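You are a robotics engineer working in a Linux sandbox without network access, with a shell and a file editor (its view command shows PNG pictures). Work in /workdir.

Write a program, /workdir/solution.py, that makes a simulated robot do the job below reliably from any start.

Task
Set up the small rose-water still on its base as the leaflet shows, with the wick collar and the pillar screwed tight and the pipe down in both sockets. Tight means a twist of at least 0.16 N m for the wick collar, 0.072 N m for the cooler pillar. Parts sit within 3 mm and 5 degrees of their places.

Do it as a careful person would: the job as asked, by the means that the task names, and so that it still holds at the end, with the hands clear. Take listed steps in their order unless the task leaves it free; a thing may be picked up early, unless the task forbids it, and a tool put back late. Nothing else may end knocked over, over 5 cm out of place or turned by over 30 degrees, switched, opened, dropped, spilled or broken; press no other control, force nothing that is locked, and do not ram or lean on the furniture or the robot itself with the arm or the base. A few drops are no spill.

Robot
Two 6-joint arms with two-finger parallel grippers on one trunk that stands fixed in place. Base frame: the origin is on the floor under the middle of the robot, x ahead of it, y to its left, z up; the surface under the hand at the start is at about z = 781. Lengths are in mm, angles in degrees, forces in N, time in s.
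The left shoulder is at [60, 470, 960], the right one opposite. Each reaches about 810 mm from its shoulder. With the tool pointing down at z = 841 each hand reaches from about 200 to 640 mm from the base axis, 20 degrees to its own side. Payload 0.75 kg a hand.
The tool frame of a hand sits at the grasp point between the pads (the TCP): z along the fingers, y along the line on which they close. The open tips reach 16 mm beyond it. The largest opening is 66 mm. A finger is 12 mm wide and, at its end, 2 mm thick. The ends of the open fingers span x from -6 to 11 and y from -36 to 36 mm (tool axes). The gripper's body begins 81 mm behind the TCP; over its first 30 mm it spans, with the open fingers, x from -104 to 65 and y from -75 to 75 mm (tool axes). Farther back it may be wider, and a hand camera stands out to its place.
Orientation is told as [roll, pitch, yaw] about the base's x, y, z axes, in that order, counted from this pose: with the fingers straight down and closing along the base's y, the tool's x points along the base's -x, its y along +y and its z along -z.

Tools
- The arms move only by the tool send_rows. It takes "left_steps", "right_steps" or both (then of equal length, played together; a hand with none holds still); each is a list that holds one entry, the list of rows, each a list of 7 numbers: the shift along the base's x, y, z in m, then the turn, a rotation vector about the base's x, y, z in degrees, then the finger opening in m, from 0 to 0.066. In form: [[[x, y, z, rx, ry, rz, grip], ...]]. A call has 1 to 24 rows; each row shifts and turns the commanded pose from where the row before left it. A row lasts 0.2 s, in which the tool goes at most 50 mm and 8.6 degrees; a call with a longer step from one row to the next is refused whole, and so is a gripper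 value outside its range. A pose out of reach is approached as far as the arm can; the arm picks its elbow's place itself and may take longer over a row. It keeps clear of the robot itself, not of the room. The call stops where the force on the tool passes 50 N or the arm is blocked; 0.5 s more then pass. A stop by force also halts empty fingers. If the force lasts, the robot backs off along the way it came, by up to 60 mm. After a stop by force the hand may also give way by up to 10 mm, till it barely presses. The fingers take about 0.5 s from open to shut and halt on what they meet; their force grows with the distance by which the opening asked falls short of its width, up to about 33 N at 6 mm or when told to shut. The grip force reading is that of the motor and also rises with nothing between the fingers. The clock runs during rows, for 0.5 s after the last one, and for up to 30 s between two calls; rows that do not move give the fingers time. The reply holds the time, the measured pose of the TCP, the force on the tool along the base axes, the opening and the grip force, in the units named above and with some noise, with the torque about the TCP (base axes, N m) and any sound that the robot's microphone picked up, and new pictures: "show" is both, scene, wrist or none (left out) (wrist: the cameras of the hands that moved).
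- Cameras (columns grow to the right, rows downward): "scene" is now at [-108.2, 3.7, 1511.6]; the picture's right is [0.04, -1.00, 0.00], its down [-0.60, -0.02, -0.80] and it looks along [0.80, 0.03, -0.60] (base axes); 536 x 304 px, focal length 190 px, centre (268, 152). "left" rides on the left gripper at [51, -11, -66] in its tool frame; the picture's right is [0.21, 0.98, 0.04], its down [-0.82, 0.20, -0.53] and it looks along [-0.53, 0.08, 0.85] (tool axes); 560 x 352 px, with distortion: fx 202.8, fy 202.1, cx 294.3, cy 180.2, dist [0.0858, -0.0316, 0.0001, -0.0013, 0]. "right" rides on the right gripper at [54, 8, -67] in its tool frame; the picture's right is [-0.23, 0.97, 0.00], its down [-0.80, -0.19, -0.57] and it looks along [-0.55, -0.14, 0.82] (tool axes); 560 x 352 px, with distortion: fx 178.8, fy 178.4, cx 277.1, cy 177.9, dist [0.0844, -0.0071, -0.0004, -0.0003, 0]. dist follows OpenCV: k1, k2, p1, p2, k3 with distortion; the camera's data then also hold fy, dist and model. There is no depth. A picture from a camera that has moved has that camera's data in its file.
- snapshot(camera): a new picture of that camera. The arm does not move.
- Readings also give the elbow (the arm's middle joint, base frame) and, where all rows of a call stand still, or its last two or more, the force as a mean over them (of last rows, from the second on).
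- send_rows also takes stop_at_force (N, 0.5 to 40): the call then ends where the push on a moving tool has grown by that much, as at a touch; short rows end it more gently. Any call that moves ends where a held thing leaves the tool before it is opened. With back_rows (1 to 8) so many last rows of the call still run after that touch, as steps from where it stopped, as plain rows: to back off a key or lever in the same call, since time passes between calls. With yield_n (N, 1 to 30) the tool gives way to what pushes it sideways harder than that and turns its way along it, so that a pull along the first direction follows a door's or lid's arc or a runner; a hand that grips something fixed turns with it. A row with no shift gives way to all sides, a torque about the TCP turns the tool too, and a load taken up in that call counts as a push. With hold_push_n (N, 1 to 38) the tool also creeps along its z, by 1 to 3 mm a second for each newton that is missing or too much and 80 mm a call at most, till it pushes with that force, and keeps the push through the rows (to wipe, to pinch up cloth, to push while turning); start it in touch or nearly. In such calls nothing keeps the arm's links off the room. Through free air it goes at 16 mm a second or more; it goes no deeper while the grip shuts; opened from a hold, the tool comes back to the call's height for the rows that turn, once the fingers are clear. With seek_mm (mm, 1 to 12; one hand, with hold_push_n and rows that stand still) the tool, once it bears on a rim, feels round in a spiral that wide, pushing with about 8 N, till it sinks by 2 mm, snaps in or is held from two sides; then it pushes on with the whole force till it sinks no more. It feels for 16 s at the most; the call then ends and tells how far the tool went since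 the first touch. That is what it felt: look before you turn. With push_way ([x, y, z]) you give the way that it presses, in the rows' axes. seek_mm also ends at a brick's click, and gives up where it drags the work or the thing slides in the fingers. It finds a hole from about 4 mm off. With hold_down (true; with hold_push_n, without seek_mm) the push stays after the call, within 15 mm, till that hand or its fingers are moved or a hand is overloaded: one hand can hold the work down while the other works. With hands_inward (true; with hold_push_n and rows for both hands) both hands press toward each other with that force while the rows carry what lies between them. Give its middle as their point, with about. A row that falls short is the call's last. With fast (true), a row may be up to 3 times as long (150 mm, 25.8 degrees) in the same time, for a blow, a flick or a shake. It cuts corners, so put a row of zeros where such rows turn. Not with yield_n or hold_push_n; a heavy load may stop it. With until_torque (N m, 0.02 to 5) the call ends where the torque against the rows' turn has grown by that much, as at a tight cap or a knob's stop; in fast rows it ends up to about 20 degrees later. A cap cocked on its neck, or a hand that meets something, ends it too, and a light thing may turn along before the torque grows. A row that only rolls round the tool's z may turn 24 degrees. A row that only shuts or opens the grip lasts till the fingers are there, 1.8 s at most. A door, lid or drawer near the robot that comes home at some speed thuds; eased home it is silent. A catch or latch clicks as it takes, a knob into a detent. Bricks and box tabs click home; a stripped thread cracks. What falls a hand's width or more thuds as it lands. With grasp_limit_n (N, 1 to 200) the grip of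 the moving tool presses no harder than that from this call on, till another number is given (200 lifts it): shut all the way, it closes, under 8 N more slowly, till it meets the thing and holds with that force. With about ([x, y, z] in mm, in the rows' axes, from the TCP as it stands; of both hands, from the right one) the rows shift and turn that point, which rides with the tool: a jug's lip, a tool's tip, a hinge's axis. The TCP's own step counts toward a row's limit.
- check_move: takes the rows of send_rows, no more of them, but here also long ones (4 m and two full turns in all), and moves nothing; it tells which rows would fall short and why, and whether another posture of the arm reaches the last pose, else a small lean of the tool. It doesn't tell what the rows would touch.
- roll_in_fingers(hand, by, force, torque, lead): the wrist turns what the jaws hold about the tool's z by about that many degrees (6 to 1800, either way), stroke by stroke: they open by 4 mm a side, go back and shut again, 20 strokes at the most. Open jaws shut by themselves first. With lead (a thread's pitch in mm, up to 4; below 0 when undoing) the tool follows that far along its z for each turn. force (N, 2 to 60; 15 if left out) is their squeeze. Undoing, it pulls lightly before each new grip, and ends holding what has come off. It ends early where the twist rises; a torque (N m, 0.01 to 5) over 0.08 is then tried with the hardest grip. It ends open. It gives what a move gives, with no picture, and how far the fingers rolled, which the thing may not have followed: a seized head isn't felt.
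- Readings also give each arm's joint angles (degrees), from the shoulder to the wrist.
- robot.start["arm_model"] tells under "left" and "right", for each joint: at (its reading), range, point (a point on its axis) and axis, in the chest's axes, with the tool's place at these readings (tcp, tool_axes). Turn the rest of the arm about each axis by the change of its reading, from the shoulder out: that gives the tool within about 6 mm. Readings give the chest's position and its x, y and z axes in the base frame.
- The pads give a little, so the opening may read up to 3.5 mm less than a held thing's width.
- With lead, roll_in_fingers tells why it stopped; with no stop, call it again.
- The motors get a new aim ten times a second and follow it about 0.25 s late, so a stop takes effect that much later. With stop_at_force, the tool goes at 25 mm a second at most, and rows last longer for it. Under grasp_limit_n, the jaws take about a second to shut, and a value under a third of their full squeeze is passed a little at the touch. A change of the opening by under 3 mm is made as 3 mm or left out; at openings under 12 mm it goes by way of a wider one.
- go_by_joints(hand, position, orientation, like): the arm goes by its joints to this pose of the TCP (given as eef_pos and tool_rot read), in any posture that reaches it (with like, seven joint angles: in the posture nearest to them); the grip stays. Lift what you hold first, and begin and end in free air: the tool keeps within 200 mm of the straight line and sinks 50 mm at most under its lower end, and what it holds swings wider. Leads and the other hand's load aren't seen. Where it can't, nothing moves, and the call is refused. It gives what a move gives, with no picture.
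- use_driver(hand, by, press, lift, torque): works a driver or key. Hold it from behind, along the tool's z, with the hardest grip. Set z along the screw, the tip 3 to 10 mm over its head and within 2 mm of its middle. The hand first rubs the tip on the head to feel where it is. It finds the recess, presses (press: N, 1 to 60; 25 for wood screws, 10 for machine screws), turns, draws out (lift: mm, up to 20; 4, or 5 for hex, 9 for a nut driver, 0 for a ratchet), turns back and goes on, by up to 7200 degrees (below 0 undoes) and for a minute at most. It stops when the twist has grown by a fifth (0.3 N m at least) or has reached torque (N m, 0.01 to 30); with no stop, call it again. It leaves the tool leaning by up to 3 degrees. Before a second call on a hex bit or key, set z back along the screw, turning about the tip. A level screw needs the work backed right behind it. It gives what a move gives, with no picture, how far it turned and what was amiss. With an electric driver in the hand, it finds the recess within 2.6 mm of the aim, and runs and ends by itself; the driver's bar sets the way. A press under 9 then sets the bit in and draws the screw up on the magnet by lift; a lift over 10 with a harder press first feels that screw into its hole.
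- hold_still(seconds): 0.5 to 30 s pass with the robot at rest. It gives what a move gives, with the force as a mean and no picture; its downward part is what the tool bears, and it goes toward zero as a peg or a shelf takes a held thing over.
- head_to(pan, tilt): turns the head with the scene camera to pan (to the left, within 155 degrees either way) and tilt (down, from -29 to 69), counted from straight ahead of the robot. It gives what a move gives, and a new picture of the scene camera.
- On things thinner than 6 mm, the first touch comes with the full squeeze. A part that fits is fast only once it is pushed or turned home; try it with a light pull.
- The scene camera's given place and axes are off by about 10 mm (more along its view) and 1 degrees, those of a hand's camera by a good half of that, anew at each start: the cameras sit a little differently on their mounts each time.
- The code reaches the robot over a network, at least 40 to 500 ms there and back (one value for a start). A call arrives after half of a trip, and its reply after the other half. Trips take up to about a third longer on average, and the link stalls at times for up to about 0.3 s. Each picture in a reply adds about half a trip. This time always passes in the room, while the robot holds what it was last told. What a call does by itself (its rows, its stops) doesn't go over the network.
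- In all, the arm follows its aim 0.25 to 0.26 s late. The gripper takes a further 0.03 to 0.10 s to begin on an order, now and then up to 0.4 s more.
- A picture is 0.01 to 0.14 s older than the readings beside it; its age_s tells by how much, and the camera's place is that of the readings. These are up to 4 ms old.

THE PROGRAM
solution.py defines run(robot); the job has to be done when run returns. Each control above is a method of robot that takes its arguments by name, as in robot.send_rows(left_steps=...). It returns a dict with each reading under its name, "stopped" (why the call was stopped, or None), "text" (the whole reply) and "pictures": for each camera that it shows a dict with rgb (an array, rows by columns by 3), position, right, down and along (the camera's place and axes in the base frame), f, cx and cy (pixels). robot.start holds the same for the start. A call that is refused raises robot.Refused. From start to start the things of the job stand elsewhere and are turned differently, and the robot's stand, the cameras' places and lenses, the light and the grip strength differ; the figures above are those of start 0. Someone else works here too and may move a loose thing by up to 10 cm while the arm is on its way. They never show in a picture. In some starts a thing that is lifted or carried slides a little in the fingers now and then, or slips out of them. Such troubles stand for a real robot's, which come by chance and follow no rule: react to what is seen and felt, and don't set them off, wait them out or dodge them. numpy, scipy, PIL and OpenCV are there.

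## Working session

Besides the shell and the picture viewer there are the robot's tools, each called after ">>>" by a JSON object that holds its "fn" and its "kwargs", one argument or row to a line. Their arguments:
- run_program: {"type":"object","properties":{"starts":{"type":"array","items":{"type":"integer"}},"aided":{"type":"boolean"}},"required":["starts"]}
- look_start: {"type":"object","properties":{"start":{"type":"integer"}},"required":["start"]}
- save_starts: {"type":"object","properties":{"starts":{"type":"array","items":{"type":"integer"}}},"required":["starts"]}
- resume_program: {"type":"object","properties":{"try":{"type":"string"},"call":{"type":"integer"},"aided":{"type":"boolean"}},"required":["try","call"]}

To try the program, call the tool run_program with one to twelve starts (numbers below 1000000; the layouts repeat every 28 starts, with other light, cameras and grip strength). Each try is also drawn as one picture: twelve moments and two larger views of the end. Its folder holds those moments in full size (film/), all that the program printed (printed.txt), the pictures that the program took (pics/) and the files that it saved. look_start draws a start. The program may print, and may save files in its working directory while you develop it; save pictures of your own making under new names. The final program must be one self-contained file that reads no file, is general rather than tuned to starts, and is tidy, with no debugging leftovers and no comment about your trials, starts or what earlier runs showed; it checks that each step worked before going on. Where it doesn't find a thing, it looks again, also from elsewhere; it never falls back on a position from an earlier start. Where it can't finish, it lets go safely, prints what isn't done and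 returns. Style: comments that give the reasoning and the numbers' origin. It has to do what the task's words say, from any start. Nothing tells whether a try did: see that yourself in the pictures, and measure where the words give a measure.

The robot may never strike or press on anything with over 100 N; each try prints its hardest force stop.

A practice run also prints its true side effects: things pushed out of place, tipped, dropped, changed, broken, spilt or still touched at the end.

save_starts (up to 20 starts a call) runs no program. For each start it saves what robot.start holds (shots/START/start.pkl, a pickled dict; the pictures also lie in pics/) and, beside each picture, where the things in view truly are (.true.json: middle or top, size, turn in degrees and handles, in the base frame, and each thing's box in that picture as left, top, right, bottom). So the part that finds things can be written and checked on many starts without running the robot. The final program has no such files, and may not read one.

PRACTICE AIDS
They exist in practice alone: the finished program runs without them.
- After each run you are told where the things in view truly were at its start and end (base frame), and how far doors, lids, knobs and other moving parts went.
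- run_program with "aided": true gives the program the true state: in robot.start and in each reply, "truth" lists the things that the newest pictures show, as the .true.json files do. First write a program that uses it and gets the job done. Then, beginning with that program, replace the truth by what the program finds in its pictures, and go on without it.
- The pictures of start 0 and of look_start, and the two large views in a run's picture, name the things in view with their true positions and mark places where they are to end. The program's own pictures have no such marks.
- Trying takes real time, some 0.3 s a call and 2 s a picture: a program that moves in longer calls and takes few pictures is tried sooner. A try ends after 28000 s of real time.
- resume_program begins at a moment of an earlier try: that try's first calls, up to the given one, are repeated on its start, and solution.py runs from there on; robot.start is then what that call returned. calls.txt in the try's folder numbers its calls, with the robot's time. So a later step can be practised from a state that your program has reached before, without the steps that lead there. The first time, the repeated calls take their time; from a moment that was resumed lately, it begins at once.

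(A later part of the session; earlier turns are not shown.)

```bash
cd /workdir; cat src/a_kinematics.py src/b_rig.py
```

```text
from functools import cached_property

import cv2
import numpy as np
from scipy import ndimage, sparse
from scipy.linalg import block_diag
from scipy.sparse.csgraph import connected_components
from scipy.spatial import cKDTree
from scipy.spatial.transform import Rotation

# ======================================================================================
# Geometry and the arms' kinematics (mm and degrees throughout)
# ======================================================================================

HANDS = ("left", "right")
MIRROR = {"left": -1.0, "right": 1.0}     # joints 1, 4 and 6 of the left arm count the other way
UP = np.array([0.0, 0.0, 1.0])
TOOL_DOWN = np.diag([-1.0, 1.0, -1.0])    # the tool's axes at roll = pitch = yaw = 0
# Link sizes as robot.start["arm_model"] gives them; the upper arm has a 60 mm dog-leg.
UPPER_ARM = np.array([59.6, 0.0, 300.0])
FOREARM = 300.0
WRIST_TO_TCP = 199.9


def norm(v):
    return np.linalg.norm(v, axis=-1)


def unit(v):
    return v / np.maximum(norm(v), 1e-9)[..., None]


def wrap(angle):
    return (angle + 180.0) % 360.0 - 180.0


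def heading(v):
    return np.degrees(np.arctan2(v[..., 1], v[..., 0]))


def angle_between(a, b):
    return np.degrees(np.arccos(np.clip((unit(a) * unit(b)).sum(-1), -1, 1)))


def about(axis, angle):
    """Rotation matrices about the coordinate axis 0, 1 or 2."""
    a = np.radians(np.asarray(angle, float))
    i, j = (axis + 1) % 3, (axis + 2) % 3
    rot = np.zeros(a.shape + (3, 3))
    rot[..., axis, axis] = 1
    rot[..., i, i] = rot[..., j, j] = np.cos(a)
    rot[..., j, i] = np.sin(a)
    rot[..., i, j] = -np.sin(a)
    return rot


def turn(vector):
    return Rotation.from_rotvec(np.array(vector, float), degrees=True).as_matrix()


def turn_vector(rot):
    return Rotation.from_matrix(np.array(rot)).as_rotvec(degrees=True)


def pose(pos=(0, 0, 0), rot=np.eye(3)):
    """4 x 4 transforms; positions and rotations may both come in batches."""
    pos = np.asarray(pos, float)
    out = np.zeros(np.broadcast_shapes(pos.shape[:-1], rot.shape[:-2]) + (4, 4))
    out[..., :3, :3], out[..., :3, 3], out[..., 3, 3] = rot, pos, 1
    return out


def inverse(frame):
    return np.linalg.inv(frame)


def moved(frame, shift):
    return pose(shift) @ frame


def transform(frame, points):
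    return points @ np.swapaxes(frame[..., :3, :3], -1, -2) + frame[..., None, :3, 3]


def shoulder(hand):
    return np.array([60.0, -470.0 * MIRROR[hand], 960.0])


def forward(hand, q):
    """Elbow, wrist and tool pose of the ideal arm."""
    q, m = np.asarray(q, float), MIRROR[hand]
    rot = about(2, m * q[..., 0]) @ about(1, q[..., 1])
    elbow = shoulder(hand) + rot @ UPPER_ARM
    rot = rot @ about(1, q[..., 2])
    wrist = elbow + FOREARM * rot[..., 2]
    rot = rot @ about(2, m * q[..., 3]) @ about(1, q[..., 4]) @ about(2, m * q[..., 5])
    return elbow, wrist, pose(wrist + WRIST_TO_TCP * rot[..., 2], rot)


def backward(hand, tool):
    """Joint angles of the ideal arm (elbow up, wrist bent forward); NaN where out of reach."""
    m, upper = MIRROR[hand], norm(UPPER_ARM)
    w = tool[..., :3, 3] - WRIST_TO_TCP * tool[..., :3, 2] - shoulder(hand)
    cosine = (norm(w) ** 2 - upper ** 2 - FOREARM ** 2) / (2 * upper * FOREARM)
    bend = np.arccos(np.where(np.abs(cosine) <= 1, cosine, np.nan))
    dog_leg = np.arctan2(UPPER_ARM[0], UPPER_ARM[2])
    q1 = heading(w)
    q2 = np.degrees(np.arctan2(norm(w[..., :2]), w[..., 2]) - dog_leg
                    - np.arctan2(FOREARM * np.sin(bend), upper + FOREARM * np.cos(bend)))
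    q3 = np.degrees(bend + dog_leg)
    rest = np.swapaxes(about(2, q1) @ about(1, q2 + q3), -1, -2) @ tool[..., :3, :3]
    q4 = heading(rest[..., 2])
    q5 = np.degrees(np.arccos(np.clip(rest[..., 2, 2], -1, 1)))
    q6 = np.degrees(np.arctan2(rest[..., 2, 1], -rest[..., 2, 0]))
    return np.stack([m * q1, q2, q3, m * q4, q5, m * q6], -1)


# What separates an arm's readings from the truth, with the spread to be expected of each term:
# joint zeros (6), the camera on its bracket (shift 3, turn 3), the arm on the trunk (3 and 3).
ERROR_SPREAD = np.array([1, .5, .5, 3, 3, 3, 5, 5, 5, .4, .4, .4, 2.5, 2.5, 2.5, .3, .3, .3])


def mounting(hand, errors):
    return pose(shoulder(hand) + errors[12:15], turn(errors[15:18])) @ pose(-shoulder(hand))


def true_tool(hand, errors, q):
    return mounting(hand, errors) @ forward(hand, q + errors[:6])[2]


def joints_for(hand, errors, tool):
    return backward(hand, inverse(mounting(hand, errors)) @ tool) - errors[:6]


def difference(a, b):
    """Shift and turn (base axes) that lead from pose b to pose a."""
    return np.concatenate([a[..., :3, 3] - b[..., :3, 3],
                           turn_vector(a[..., :3, :3] @ np.swapaxes(b[..., :3, :3], -1, -2))], -1)


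def jacobian(hand, q):
    """Shift and turn of the tool for one degree of each joint."""
    return difference(forward(hand, q + 0.01 * np.eye(6))[2], forward(hand, q)[2]).T / 0.01


def read_joints(hand, reply):
    """Joint readings come in steps of 0.1 degrees (1 mm at the tool); the pose reading refines them."""
    q = np.delete(np.array(reply[hand + "_joint angles"], float), 2)
    rot = Rotation.from_euler("xyz", reply[hand + "_tool_rot"], degrees=True).as_matrix() @ TOOL_DOWN
    miss = difference(pose(reply[hand + "_eef_pos"], rot), forward(hand, q)[2])
    jac = jacobian(hand, q)
    return q + np.linalg.solve(jac.T @ jac + 2 * np.eye(6), jac.T @ miss)
# ======================================================================================
# Driving the arms
# ======================================================================================

FULL_OPENING = 66.0
PAD = np.array([2.5, 0.0, 16.0])                                 # the middle of the fingertips, in the tool frame
JOINT_STIFFNESS = np.array([0.75, 4.0, 4.0, 0.18, 0.65, 0.18])   # N m a degree, measured by pressing on the table


class Failure(Exception):
    """A step did not work out."""


class Arm:
    def __init__(self, rig, hand):
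        self.rig, self.hand = rig, hand
        self.errors = np.zeros(len(ERROR_SPREAD))
        self.aim = self.q              # the joint angles that the motors are told
        self.wanted = self.q           # where the joints are meant to be
        self.drag = np.full(3, 0.5)    # for the three big joints: 0 after a move down in angle, 1 after one up
        self.trim = np.zeros((2, 3))   # what the last moves have shown beyond lag(), for either way
        self.opening = FULL_OPENING
        self.load, self.hold = None, None     # the thing in the fingers, and its frame in the tool's

    def reading(self, name):
        return self.rig.reply[f"{self.hand}_{name}"]

    @property
    def q(self):
        return read_joints(self.hand, self.rig.reply)

    @property
    def tool(self):
        return true_tool(self.hand, self.errors, self.q)

    @property
    def gap(self):
        return self.reading("finger_gap")

    @property
    def other(self):
        return next(arm for arm in self.rig.arms.values() if arm is not self)

    def joints_for(self, tool):
        return joints_for(self.hand, self.errors, tool)

    def lag(self, q):
        """Degrees by which the big joints stop beyond their aim, as measured. The shoulder's friction grows
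        with the arm's lever: it is 3 degrees (30 mm) when a stretched arm rises."""
        lever = norm((forward(self.hand, q)[1] - shoulder(self.hand))[:2])
        falling, rising = self.trim + [[0.15, 0.0056 * lever, 0.6], [-0.15, 0.0025 * (lever - 350), 0.1]]
        return np.r_[falling + self.drag * (rising - falling), 0, 0, 0]

    def anchor(self, q):
        """Rows are relative; this absolute move tells where the commanded pose is."""
        goal = forward(self.hand, q)[2]
        angles = Rotation.from_matrix(goal[:3, :3] @ TOOL_DOWN).as_euler("xyz", degrees=True)
        self.rig.call("go_by_joints", hand=self.hand, position=goal[:3, 3].tolist(), orientation=angles.tolist(),
                      like=np.insert(q, 2, 0).tolist())
        self.aim, self.wanted = q, self.q

    def aims(self, path, push=0.0):
        """Motor aims that lead the joints along a path while the tool bears down with `push` newtons."""
        aims = []
        for q, force in zip(path, np.broadcast_to(push, len(path))):
            self.drag = np.clip(self.drag + (q - self.wanted)[:3] / [0.08, 0.2, 0.2], 0, 1)
            self.wanted = q
            aims.append(q - self.lag(q) - force * np.degrees(jacobian(self.hand, q)[2]) / 1000 / JOINT_STIFFNESS)
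        return aims

    def follow(self, path, free=True, push=0.0, **options):
        """In free air, whatever the tool ends off its path goes into the trim for the next move."""
        done = self.rig.play({self: self.aims(path, push)}, **options)
        if free and done:
            shift = (forward(self.hand, self.q)[2] - forward(self.hand, self.wanted)[2])[:3, 3]
            jac = jacobian(self.hand, self.wanted)[:3, :3]
            miss = np.linalg.solve(jac.T @ jac + 0.5 * np.eye(3), jac.T @ shift)
            self.trim = np.clip(self.trim + np.minimum([2 - 2 * self.drag, 2 * self.drag], 1) * miss, -1.5, 1.5)
            self.wanted = self.wanted + np.r_[miss, 0, 0, 0]
        return done

    def line(self, goal, step):
        """Joint angles along the straight line to a pose, `step` mm to a row."""
        start = true_tool(self.hand, self.errors, self.wanted)
        way = difference(goal, start)
        share = np.linspace(0, 1, int(max(norm(way[:3]) / step, norm(way[3:]) / 4)) + 2)[1:, None]
        return self.joints_for(pose(start[:3, 3] + share * way[:3], turn(share * way[3:]) @ start[:3, :3]))

    def glide(self, goal, step=10, **options):
        return self.follow(self.line(goal, step), **options)

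    def sweep(self, stations, speed=1.0):
        """Joint angles, one set to a row, straight from station to station, with a soft start and stop."""
        stations = np.vstack([self.wanted, stations])
        fine = np.vstack([np.linspace(a, b, 30) for a, b in zip(stations, stations[1:])])
        steps = difference(*(forward(self.hand, part)[2] for part in (fine[1:], fine[:-1])))
        rows = np.cumsum(np.r_[0, np.maximum(norm(steps[:, :3]) / 40, norm(steps[:, 3:]) / 7.5) / speed + 1e-6])
        count = int(rows[-1]) + 3
        pace = np.minimum(np.minimum(np.arange(count), np.arange(count)[::-1]) + 1, 3)
        return np.array([np.interp(np.cumsum(pace) / pace.sum() * rows[-1], rows, joint) for joint in fine.T]).T

    def grip(self, opening, **options):
        self.opening = float(np.clip(opening, 0, FULL_OPENING))
        self.rig.play({self: [self.aim]}, rest=1, **options)


class Rig:
    def __init__(self, robot):
        self.robot, self.reply = robot, robot.start
        self.arms = {hand: Arm(self, hand) for hand in HANDS}

    def call(self, control, **arguments):
        self.reply = {**self.reply, "pictures": {}, **getattr(self.robot, control)(**arguments)}
        for arm in self.arms.values():
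            if arm.load:
                arm.load.frame = arm.tool @ arm.hold
        return self.reply

    def views(self):
        views = [View(name, self.reply) for name in self.reply["pictures"]]
        for view in views:
            if view.name in HANDS:
                view.tool, view.frame = view.placed(self.arms[view.name].errors)
        return views

    def snapshot(self, camera):
        self.call("snapshot", camera=camera)
        return self.views()[0]

    def play(self, paths, rest=0, show=None, **options):
        """Send lists of joint aims as rows; a shorter list waits at its end. Tells whether all rows ran."""
        length = max(len(path) for path in paths.values()) + rest
        rows = {}
        for arm, path in paths.items():
            if not np.isfinite(path).all():
                raise Failure("a move would leave the arm's reach")
            frames = forward(arm.hand, np.vstack([arm.aim, *path] + [path[-1]] * (length - len(path))))[2]
            rows[arm], arm.aim = difference(frames[1:], frames[:-1]), path[-1]
        # A row may span 50 mm and 8.6 degrees; longer ones are cut up.
        cuts = 1 + np.max([np.maximum(norm(r[:, :3]) / 49, norm(r[:, 3:]) / 8.5) for r in rows.values()], 0).astype(int)
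        for arm, steps in rows.items():
            steps = np.repeat(steps / cuts[:, None], cuts, 0)
            rows[arm] = np.c_[steps[:, :3] / 1000, steps[:, 3:], np.full(len(steps), arm.opening / 1000)].tolist()
        for first in range(0, cuts.sum(), 24):
            pictures = {"show": show} if show and first + 24 >= cuts.sum() else {}
            self.call("send_rows", **{arm.hand + "_steps": [rows[arm][first:first + 24]] for arm in rows},
                      **pictures, **options)
            if self.reply["stopped"] or "out of reach" in self.reply["text"]:
                dbg("STOP", self.reply["stopped"] or "out of reach")
                for arm in paths:
                    arm.aim = arm.wanted = arm.q
                return False
        return True


SURVEY = np.array([[39, 24, 55, 18, 108, 85], [4, -26, 121, 36, 70, 49], [-12, -21, 129, 52, 67, 20],
                   [68, -24, 126, -38, 69, 116], [63, 10, 96, -50, 73, 91], [64, -8, 97, -17, 83, 36],
                   [58, -2, 101, -27, 63, 30], [35, 40, 30, -3, 111, -19], [-3, 27, 58, -1, 111, -94],
                   [-18, 0, 100, 20, 68, -104], [-10, -25, 110, 10, 85, -20]], float)


def survey(rig):
    views = []
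    for q in SURVEY:
        rig.play({arm: arm.aims(arm.sweep(q)) for arm in rig.arms.values()}, rest=1, show="wrist")
        views += rig.views()
    rig.call("head_to", pan=0, tilt=48)
    views += rig.views()
    return views
```

```bash
cd /workdir; cat src/c_camera.py src/d_shapes.py src/e_fit.py
```

```text
# ======================================================================================
# Pictures, and the calibration of both arms from them
# ======================================================================================

FINGER_HULLS = [
    np.array([[x, y, z] for x, ys, z in [(7.5, (-1, 3.5), 17), (16, (-1, 25), -30), (20, (-1, 25), -50)]
              for x in (-x, x) for y in ys]),
    np.array([[x, y, z] for x, ys, z in [(15, (0, 25), -22), (18, (0, 45), -32), (22, (0, 45), -90)]
              for x in (-x, x) for y in ys])]


class View:
    """One picture with its lens and the best known pose of its camera."""

    def __init__(self, name, reply):
        picture = reply["pictures"][name]
        self.name, self.rgb = name, np.asarray(picture["rgb"], np.uint8)
        self.focal = np.array([picture["f"], picture.get("fy", picture["f"])])
        self.centre = np.array([picture["cx"], picture["cy"]]) - 0.5    # to pixel indices
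        self.dist = np.array(picture.get("dist", np.zeros(5)), float)
        u, _, v = np.linalg.svd(np.array([picture["right"], picture["down"], picture["along"]]).T)
        self.frame = pose(picture["position"], u @ v)
        if name in HANDS:
            self.q, self.gap = read_joints(name, reply), reply[name + "_finger_gap"]
            self.tool = forward(name, self.q)[2]
            self.bracket = inverse(self.tool) @ self.frame

    def placed(self, errors):
        """Poses of the tool and its camera on an arm with these errors."""
        tool = true_tool(self.name, errors, self.q)
        return tool, tool @ moved(self.bracket, errors[6:9]) @ pose(rot=turn(errors[9:12]))

    @property
    def eye(self):
        return self.frame[:3, 3]

    def lens(self, local):
        """Pixels of points in the camera's own frame; the lens law is cut off beyond the corners."""
        depth = np.maximum(local[..., 2], 1e-2)
        x, y = local[..., 0] / depth, local[..., 1] / depth
        k1, k2, p1, p2, k3 = self.dist
        r2 = x * x + y * y
        inside = r2 < 3.6
        r2 = np.minimum(r2, 3.6)
        gain = 1 + r2 * (k1 + r2 * (k2 + r2 * k3)) + inside * 2 * (p1 * y + p2 * x)
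        return np.stack([x * gain + p2 * r2, y * gain + p1 * r2], -1) * self.focal + self.centre

    def pixels(self, points):
        return self.lens((points - self.eye) @ self.frame[:3, :3])

    def cover(self, hulls):
        """Mask of the pixels that these convex bodies hide."""
        mask = np.zeros(self.rgb.shape[:2], np.uint8)
        for hull in hulls:
            # Points between the corners stand in for corners that lie behind the lens.
            share = np.linspace(0, 1, 12)[:, None, None, None]
            local = ((hull * share + hull[:, None] * (1 - share)).reshape(-1, 3) - self.eye) @ self.frame[:3, :3]
            local = local[local[:, 2] > 0.3 * norm(local)]
            if len(local) > 2:
                cv2.fillConvexPoly(mask, cv2.convexHull(np.rint(self.lens(local)).astype(np.int32)), 1)
        return mask

    @cached_property
    def free(self):
        return 1 - cv2.dilate(self.cover(self.fingers()), np.ones((3, 3)), borderType=cv2.BORDER_CONSTANT, borderValue=1)

    def sees(self, points):
        ahead = unit(points - self.eye) @ self.frame[:3, 2] > 0.5
        return ahead & (look_up(self.free, self.pixels(points)) > 0)

    @cached_property
    def edges(self):
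        pixels, normals, strength = picture_edges(self.rgb)
        return cKDTree(edge_code(pixels, normals)), strength

    def fingers(self):
        if self.name not in HANDS:
            return []
        return [transform(self.tool, (hull + [0, self.gap / 2, 0]) * [1, side, 1])
                for hull in FINGER_HULLS for side in (-1, 1)]


def look_up(picture, pixels):
    columns, rows = np.moveaxis(np.clip(pixels + 0.5, 0, np.array(picture.shape[1::-1]) - 1).astype(int), -1, 0)
    return picture[rows, columns]


def landmarks(view):
    """Rays and SIFT descriptors, taken in a stereographic projection, which keeps small shapes
    true even in the corners of these wide lenses."""
    def ray(u, v):
        return unit(np.stack([2 * u, 2 * v, 1 - u * u - v * v], -1))

    zoom, half = 2.8 * view.focal[0], np.array([0.58, 0.42])
    grid = np.meshgrid(*(np.arange(-h, h, 1 / zoom) for h in half))
    source = view.lens(ray(*grid)).astype(np.float32)
    grey = cv2.remap(cv2.cvtColor(view.rgb, cv2.COLOR_RGB2GRAY), source, None, cv2.INTER_CUBIC,
                     borderMode=cv2.BORDER_REPLICATE)
    free = cv2.erode(cv2.remap(1 - view.cover(view.fingers()), source, None, cv2.INTER_NEAREST), np.ones((7, 7)))
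    points, looks = cv2.SIFT_create(1800, contrastThreshold=0.015,
                                    enable_precise_upscale=True).detectAndCompute(grey, free)
    return ray(*(cv2.KeyPoint_convert(points) / zoom - half).T), np.sqrt(looks / looks.sum(1, keepdims=True))


def match_landmarks(view_a, marks_a, view_b, marks_b):
    """Index pairs of the landmarks that two views share."""
    none = np.zeros((0, 2), int)
    likeness = marks_a[1] @ marks_b[1].T
    a, b = ((marks[0] @ view.frame[:3, :3].T).astype(np.float32)
            for view, marks in ((view_a, marks_a), (view_b, marks_b)))
    baseline = (view_b.eye - view_a.eye).astype(np.float32)
    # Even poses that are 6 degrees off rule out most pairs.
    likeness *= np.abs(np.cross(unit(baseline), a) @ b.T) < 0.15 + 30 / max(norm(baseline), 1)
    i, j = np.arange(len(a)), likeness.argmax(1)
    best = likeness[i, j]
    mutual = likeness.max(0)[j] == best
    likeness[i, j] = 0
    good = mutual & (best > 0.9) & (1 - best < 0.62 * (1 - likeness.max(1)))
    i, j = i[good], j[good]
    if len(i) < 16:
        return none
    flat_a, flat_b = (rays[:, :2] / rays[:, 2:] for rays in (marks_a[0][i], marks_b[0][j]))
    essential, fits = cv2.findEssentialMat(flat_a, flat_b, np.eye(3), cv2.USAC_ACCURATE, 0.999, 0.005)
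    if essential is None or fits.sum() < 14:
        return none
    read_turn = view_a.frame[:3, :3].T @ view_b.frame[:3, :3]
    if min(norm(turn_vector(rot @ read_turn)) for rot in cv2.decomposeEssentialMat(essential[:3])[:2]) > 20:
        return none
    return np.c_[i, j][fits[:, 0] > 0]


def landmark_tracks(views):
    """For every sighting of a landmark seen three times or more: its view, its number, its ray."""
    marks = [landmarks(view) for view in views]
    first = np.cumsum([0] + [len(rays) for rays, _ in marks])
    links = np.vstack([match_landmarks(views[a], marks[a], views[b], marks[b]) + first[[a, b]]
                       for a in range(len(views)) for b in range(a)])
    graph = sparse.coo_matrix((np.ones(len(links)), links.T), (first[-1], first[-1]))
    label = connected_components(graph, directed=False)[1]
    keep = np.bincount(label)[label] >= 3
    return (np.repeat(np.arange(len(views)), np.diff(first))[keep],
            np.unique(label[keep], return_inverse=True)[1], np.vstack([rays for rays, _ in marks])[keep])


def sum_by(index, values, count):
    total = np.zeros((count,) + values.shape[1:])
    np.add.at(total, index, values)
    return total


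def calibrate(views):
    """Bundle adjustment of the room's landmarks with the arms' errors as the unknowns.
    Corrects the views, and returns the errors by hand and how many sightings each hand's fit bears out."""
    seen_in, number, rays = landmark_tracks(views)
    n_views, n_marks, n_terms = len(views), number.max() + 1, len(ERROR_SPREAD)
    read = np.array([view.frame for view in views])
    # Each view has a little play of its own; the head camera has all the play that the robot's data state.
    spread = np.concatenate([ERROR_SPREAD] * 2 + [[.2] * 3 + [.02] * 3 if view.name in HANDS else [12] * 3 + [1] * 3
                                                  for view in views])
    terms = {hand: slice(k * n_terms, (k + 1) * n_terms) for k, hand in enumerate(HANDS)}

    def cameras(x):
        frames = np.array([view.placed(x[terms[view.name]])[1] if view.name in HANDS else frame
                           for view, frame in zip(views, read)])
        play = x[2 * n_terms:].reshape(-1, 6)
        return pose(frames[:, :3, 3] + play[:, :3], turn(play[:, 3:]) @ frames[:, :3, :3])

    # First guess of a landmark: where its rays pass closest, or 700 mm off if they run alongside.
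    sight = np.einsum("nij,nj->ni", read[seen_in, :3, :3], rays)
    across = np.eye(3) - 0.995 * sight[:, :, None] * sight[:, None]
    marks = np.linalg.solve(sum_by(number, across, n_marks),
                            sum_by(number, across @ (read[seen_in, :3, 3] + 700 * sight)[..., None], n_marks))[..., 0]
    x = np.zeros(len(spread))
    rows, columns = np.broadcast_arrays(seen_in[:, None, None] * 6 + np.arange(6)[:, None],
                                        number[:, None, None] * 3 + np.arange(3))
    for step in range(36):
        frames = cameras(x)
        if step % 12 == 0:
            chain = np.hstack([np.array([difference(cameras(x + 0.01 * nudge), frames).ravel() / 0.01
                                         for nudge in np.eye(len(x))[:2 * n_terms]]).T, np.eye(6 * n_views)])
        offset = marks[number] - frames[seen_in, :3, 3]
        distance, way = norm(offset)[:, None, None], unit(offset)
        sight = np.einsum("nij,nj->ni", frames[seen_in, :3, :3], rays)
        miss = (way - sight)[..., None]
        # False matches fade out as the tolerance narrows from 5 degrees to a third of a pixel.
        weight = 1 / (max(0.0015, 0.08 * 0.8 ** step) ** 2 + (miss ** 2).sum(1, keepdims=True))
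        by_mark = (np.eye(3) - way[:, :, None] * way[:, None]) / distance
        by_view = np.concatenate([-by_mark, np.radians(np.cross(sight[:, None], np.eye(3)))], 1)
        mark_inverse = np.linalg.inv(sum_by(number, weight * by_mark @ by_mark + 10 * np.eye(3) / distance ** 2,
                                            n_marks))
        mark_inverse = sparse.bsr_matrix((mark_inverse, np.arange(n_marks), np.arange(n_marks + 1))).tocsr()
        mark_pull = sum_by(number, weight * by_mark @ miss, n_marks).ravel()
        coupling = sparse.csr_matrix(((weight * by_view @ by_mark).ravel(), (rows.ravel(), columns.ravel())),
                                     (6 * n_views, 3 * n_marks))
        relay = coupling @ mark_inverse
        normal = (sparse.block_diag(sum_by(seen_in, weight * by_view @ by_view.transpose(0, 2, 1), n_views))
                  - relay @ coupling.T).toarray()
        pull = sum_by(seen_in, weight * by_view @ miss, n_views).ravel() - relay @ mark_pull
        change = -np.linalg.solve(chain.T @ normal @ chain + np.diag(spread ** -2.0), chain.T @ pull + x / spread ** 2)
        x += change
        marks -= (mark_inverse @ (mark_pull + coupling.T @ (chain @ change))).reshape(-1, 3)
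    for view, frame in zip(views, cameras(x)):
        view.frame = frame
        if view.name in HANDS:
            view.tool = view.placed(x[terms[view.name]])[0]
    agreeing = np.bincount(seen_in[norm(miss[..., 0]) < 0.004], minlength=n_views)
    return ({hand: x[terms[hand]] for hand in HANDS},
            {hand: [count for count, view in zip(agreeing, views) if view.name == hand] for hand in HANDS})
# ======================================================================================
# The shapes of the parts
# ======================================================================================

def lathe(profile, frame=np.eye(4), sides=32):
    """Rings of points round the z axis of a frame. The profile lists (radius, height) from the foot up the
    outside and down the inside; a name in it gives the material from the point before it on."""
    rings, materials, material = [], [], None
    for entry in profile:
        if isinstance(entry, str):
            material = entry
        else:
            rings.append(about(2, (np.arange(sides) + 0.5) * 360 / sides) @ [entry[0], 0, entry[1]])
            materials.append(material)
    return transform(frame, np.array(rings)), materials[1:]


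def block(material, low, high):
    size = np.subtract(high, low)
    frame = pose(np.add(low, high) / 2, np.diag(size * [0.5 ** 0.5, 0.5 ** 0.5, 0.5]))
    return lathe([material, (0, -1), (1, -1), (1, 1), (0, 1)], frame, 4)


def bent_tube(material, radius, half_span, height, bend, ends):
    """An arch in the x-z plane, with its two legs ending at these heights."""
    frames = [pose([side * (half_span - bend), 0, height - bend], about(1, angle + 45 * side + 45)) @ pose([-bend, 0, 0])
              for side in (-1, 1) for angle in range(0, 91, 18)]
    frames = [pose([-half_span, 0, ends[0]])] + frames + [pose([half_span, 0, ends[1]], about(1, 180))]
    return np.vstack([lathe([(radius, 0)], frame, 16)[0] for frame in frames]), [material] * (len(frames) - 1)


class Shape:
    """Triangles, points on the faces, and points on the edges between faces, with the normals on both sides."""

    def __init__(self, *pieces):
        triangles, edges, skin = [], [], []
        for rings, materials in pieces:
            paint = np.array([list(COLOURS).index(material) for material in materials])[:, None, None]
            ahead = np.roll(rings, -1, 1)
            corners = rings[:-1], ahead[:-1], ahead[1:], rings[1:]
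            normal = unit(np.cross(corners[2] - corners[0], corners[3] - corners[1]))
            face = np.concatenate([normal, np.broadcast_to(paint, normal[..., :1].shape)], -1)
            padded = np.concatenate([face[:1] * [1, 1, 1, -1], face, face[-1:] * [1, 1, 1, -1]])
            edges += [np.concatenate([rings, ahead, padded[:-1], padded[1:]], -1).reshape(-1, 14),
                      np.concatenate([rings[:-1], rings[1:], np.roll(face, 1, 1), face], -1).reshape(-1, 14)]
            triangles += [np.stack([corners[0], corners[k], corners[k + 1]], -2).reshape(-1, 3, 3) for k in (1, 2)]
            for a, b, c, d, values in zip(*(x.reshape(-1, 3) for x in corners), face.reshape(-1, 4)):
                u, v = (x.reshape(-1, 1) for x in np.meshgrid(spaced(norm(b + c - a - d) / 2, 3), spaced(norm(d - a), 3)))
                skin.append(np.c_[(a + u * (b - a)) * (1 - v) + (d + u * (c - d)) * v, np.tile(values, (len(u), 1))])
        self.triangles, skin = np.vstack(triangles), np.vstack(skin)
        self.skin, self.skin_normal, self.paint = skin[:, :3], skin[:, 3:6], skin[:, 6].astype(int)
        edges = np.vstack(edges)
        edges = edges[norm(edges[:, 3:6] - edges[:, :3]) > 0.05]
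        shares = [spaced(length, 2.5) for length in norm(edges[:, 3:6] - edges[:, :3])]
        counts = np.array([len(share) for share in shares])
        edges = np.repeat(edges, counts, 0)
        self.edge = edges[:, :3] + np.concatenate(shares)[:, None] * (edges[:, 3:6] - edges[:, :3])
        self.edge_step = (edges[:, 3:6] - edges[:, :3]) / np.repeat(counts, counts)[:, None]
        self.sides = edges[:, 6:9], edges[:, 10:13]
        self.sharp = (angle_between(*self.sides) > 38) | (edges[:, 9] != edges[:, 13])
        self.middle = (self.edge.min(0) + self.edge.max(0)) / 2
        self.radius = norm(self.edge - self.middle).max()

    def outline(self, eye):
        """The edge points that show from an eye, unless something hides them, and the step from each to the next."""
        first, second = (((eye - self.edge) * normal).sum(1) > 0 for normal in self.sides)
        shows = (first != second) | (first & self.sharp)
        return self.edge[shows], self.edge_step[shows]


def spaced(length, step):
    count = int(length / step) + 1
    return (np.arange(count) + 0.5) / count


COLOURS = dict.fromkeys(["none", "copper", "brass", "steel", "iron", "walnut", "pine", "glass", "white", "petal", "leather", "label", "dark"])

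# Sizes are measured from close pictures of the kit. A kit as a whole may be some percent larger or smaller.
BASE_TOP = 20.0
BURNER_WELL, BOTTLE_WELL, STUD = (-73.0, 0.0), (90.0, 0.0), (90.0, 56.0)
EYE = np.array([0.0, 56.0, 27.3])      # the lower mouth of the drum's eye
PIPE_HALF_SPAN, PIPE_HEIGHT, PIPE_STEP = 81.5, 74.0, 26.0
SHAPES = {
    "base": Shape(
        block("walnut", (-159, -81.7, 0), (159, 81.7, BASE_TOP)),
        block("label", (-3.5, -69, BASE_TOP), (79, -51, BASE_TOP + 0.4)),
        lathe(["brass", (56, 0), (56, 5), (51, 5), (51, 0)], pose([*BURNER_WELL, BASE_TOP])),
        lathe(["white", (30, 0.1), (26.7, 0.1)], pose([*BURNER_WELL, BASE_TOP])),
        lathe(["white", (24.7, 0.1), (21.4, 0.1)], pose([*BOTTLE_WELL, BASE_TOP])),
        lathe(["brass", (3, 0), (3, 12.5), (0, 12.5)], pose([*STUD, BASE_TOP]), 12)),
    "burner": Shape(lathe(["brass", (0, 0), (25, 0), (25, 24), (22.5, 26), (10, 26.5), (10, 35.5), (7.3, 36),
                           (7.3, 27), (0, 27)])),
    "collar": Shape(lathe(["steel", (0, 11), (10, 11), (10, 0), (14.3, 0), (14.3, 13), (3.9, 15.2), (3.9, 20.7),
                           (2.8, 20.7), "white", (2.8, 25.5), (0, 25.5)])),
    "ring": Shape(lathe(["iron", (45, 0), (48.7, 0), (48.7, 68.3), (45, 68.3), (45, 0)])),
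    "pot": Shape(lathe(["copper", (0, 0), (42.6, 0), (42.6, 7.6), (49.9, 7.6), (53.7, 21.7), (55.5, 33.2), "brass",
                        (55.5, 34.6), "copper", (50, 47), (43.5, 57), (31, 64.6), (28.2, 67.2), (28.2, 84.6),
                        (25.4, 84.6), "steel", (24.6, 67), "dark", (21.2, 67), (0, 20)])),
    "basket": Shape(lathe(["steel", (0, 0), (18.1, 0), (20.7, 3.4), (20.7, 29), (23.7, 29), (23.7, 31.9), (20.2, 31.9),
                           "petal", (19, 28.5), (2.3, 26.4), "steel", (2.3, 46), (5.6, 46), (5.6, 58.8), (0, 58.8)])),
    "head": Shape(lathe(["copper", (0, 0), (22.7, 0), (22.7, 9.6), (29.8, 9.6), (29.8, 11.6), (25, 11.6), (34.3, 23.1),
                         (37.6, 31), (37.5, 35), (35, 40), (22.7, 52.3), (10.7, 63.6), "brass", (10.7, 80.8),
                         (7.7, 80.8), (5.5, 77.4), "dark", (5.5, 62), (0, 62)])),
    "pillar": Shape(lathe(["brass", (0, 0), (8.3, 0), (8.3, 8.1), "walnut", (8.3, 123.5), "brass", (8.3, 131),
                           "walnut", (4.6, 131), (4.6, 158.5), (2.7, 161.7), (0, 161.7)], sides=20)),
    "bottle": Shape(lathe(["glass", (0, 0), (20, 0), (20, 16.8), "white", (20, 36.7), "glass", (20, 44.7), (16.2, 52.6),
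                           (9.8, 59.5), (9.8, 66), (11.2, 74.5), (7.8, 74.5), (7.8, 59.5)])),
    "funnel": Shape(lathe(["brass", (3.4, 0), (4.2, 0), (5.9, 5.9), (5.9, 15.6), (9.7, 15.6), (20.7, 30.4), (20.7, 39.7),
                           (20.2, 39.7), (20.2, 30.6), (5.3, 17), "dark", (3.4, 0)])),
    "drum": Shape(
        lathe(["brass", (0, 0), (3.5, 0), (3.5, 13.3), "copper", (28, 13.3), (28, 18.3), "brass", (28, 20.1), "copper",
               (28, 61.7), "brass", (28, 63.5), "copper", (28, 69), (10.7, 71.5), "brass", (10.7, 86.8), (7.6, 86.8),
               (5.5, 83.7), "dark", (5.5, 68), (0, 68)]),
        lathe(["brass", (4.9, 0), (9.4, 0), (9.4, 27), (4.9, 27), "dark", (4.9, 0)], pose(EYE), 20),
        block("brass", (-2, 28, 32), (2, 47, 50))),
    "pipe": Shape(
        bent_tube("copper", 4.6, PIPE_HALF_SPAN, PIPE_HEIGHT, 20, (PIPE_STEP, 0)),
        lathe(["leather", (4.6, -25), (8.6, -25), (8.6, 25), (4.6, 25)], pose([0, 0, PIPE_HEIGHT], about(1, 90)), 20)),
}
# ======================================================================================
# Fitting shapes to the edges in pictures
# ======================================================================================

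class Thing:
    def __init__(self, name, frame, scale=1.0):
        self.name, self.shape, self.frame, self.scale = name, SHAPES[name], frame, scale

    def at(self, points):
        return (self.scale * np.asarray(points, float)) @ self.frame[:3, :3].T + self.frame[:3, 3]

    @property
    def middle(self):
        return self.at(self.shape.middle)


def edge_code(pixels, normals):
    """Place and direction of edge points in one vector; 15 degrees weigh as much as a pixel and a half."""
    return np.c_[pixels, 3 * (normals[:, 0] ** 2 - normals[:, 1] ** 2), 6 * normals[:, 0] * normals[:, 1]]


def picture_edges(rgb):
    """Ridges of the colour gradient, to a fraction of a pixel: places, normals and strengths."""
    smooth = cv2.GaussianBlur(rgb.astype(np.float32), None, 0.6)
    gx, gy = (cv2.Scharr(smooth, -1, *order, scale=1 / 32) for order in ((1, 0), (0, 1)))
    xx, xy, yy = ((a * b).mean(2) for a, b in ((gx, gx), (gx, gy), (gy, gy)))
    strength = np.sqrt((xx + yy) / 2 + np.hypot((xx - yy) / 2, xy))
    rows, columns = np.nonzero(strength > 3)
    angle = np.arctan2(2 * xy, xx - yy)[rows, columns] / 2
    normals, pixels = np.c_[np.cos(angle), np.sin(angle)], np.c_[columns, rows]
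    before, here, after = (ndimage.map_coordinates(strength.T, (pixels + k * normals).T, order=1) for k in (-1, 0, 1))
    ridge = (here > before) & (here >= after)
    offset = (after - before)[ridge] / (4 * here - 2 * before - 2 * after)[ridge]
    return pixels[ridge] + offset[:, None] * normals[ridge], normals[ridge], here[ridge]


def hidden(eye, points, triangles):
    """Which points lie behind any of these triangles."""
    a, b, c = (triangles - eye).transpose(1, 0, 2)
    planes = np.stack([np.cross(b, c), np.cross(c, a), np.cross(a, b)])
    volume = (a * planes[0]).sum(1)
    planes = (planes[:, volume < -1e-3] / volume[volume < -1e-3, None]).astype(np.float32)
    # A point is drawn a little toward the eye, so that its own faces do not hide it.
    shares = planes @ (points - eye - 2.5 * unit(points - eye)).T.astype(np.float32)
    return ((shares.min(0) >= 0) & (shares.sum(0) > 1)).any(0)


def visible_outline(thing, view, others=()):
    """The thing's edge points in sight (in its own frame), their normals in the picture, and their weights."""
    local, step = thing.shape.outline(transform(inverse(thing.frame), view.eye[None])[0] / thing.scale)
    keep = view.sees(thing.at(local))
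    local, step = local[keep], step[keep]
    for other in (thing, *others):
        away = norm(other.middle - view.eye), norm(thing.middle - view.eye)
        if np.radians(angle_between(other.middle - view.eye, thing.middle - view.eye)) < 1.3 * (
                other.shape.radius / away[0] + thing.shape.radius / away[1]):
            keep = ~hidden(view.eye, thing.at(local), other.at(other.shape.triangles))
            local, step = local[keep], step[keep]
    along = view.pixels(thing.at(local + step / 2)) - view.pixels(thing.at(local - step / 2))
    return local, unit(along)[:, ::-1] * [1, -1], np.minimum(norm(along), 3)


def fit(thing, views, spread, others=(), pivot=None, axes=np.eye(3), tolerance=3.0):
    """Draw the thing's outline onto the nearest edges of the pictures. `spread` is how far its shift (3),
    its turn about the pivot (3) and its size (in percent) may be off. Returns the share of the outline that
    the pictures bear out, and the outline's length in pixels."""
    pivot = thing.shape.middle if pivot is None else pivot
    axes = block_diag(axes, axes, 1)
    stiffness = axes * np.maximum(spread, 1e-3) ** -2.0 @ axes.T
    total, matched, length = np.zeros(7), 0, 0
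    for step in range(12):
        if step % 6 == 0:
            outlines = [(view, *visible_outline(thing, view, others)) for view in views]
        width = max(0.6, tolerance * 0.75 ** step)
        normal, pull, matched, length = stiffness, -stiffness @ total, 0, 0
        for view, local, across, weight in outlines:
            points = thing.at(local)
            pixels = view.pixels(points)
            tree, strength = view.edges
            distance, index = tree.query(edge_code(pixels, across))
            slope = ((view.pixels(points + 0.1 * np.eye(3)[:, None]) - pixels) * across).sum(-1).T / 0.1
            lever = points - thing.at(pivot)
            slope = np.c_[slope, np.radians(np.cross(lever, slope)), (lever * slope).sum(1) / 100]
            trust = weight * np.minimum(strength[index] / 10, 1) / (1 + (distance / width / 1.5) ** 2) ** 2
            # Neighbouring pixels share their errors, so about ten count as one measurement.
            weighted = slope.T * trust / (10 * width ** 2)
            normal = normal + weighted @ slope
            pull = pull + weighted @ ((tree.data[index, :2] - pixels) * across).sum(1)
            matched += weight @ ((distance < 1.6) * np.minimum(strength[index] / 6, 1))
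            length += weight.sum()
        change = np.linalg.solve(normal, pull)
        total += change
        place, rot = thing.at(pivot) + change[:3], turn(change[3:6]) @ thing.frame[:3, :3]
        thing.scale *= 1 + change[6] / 100
        thing.frame = pose(place - rot @ pivot * thing.scale, rot)
    return matched / max(length, 1), length
```

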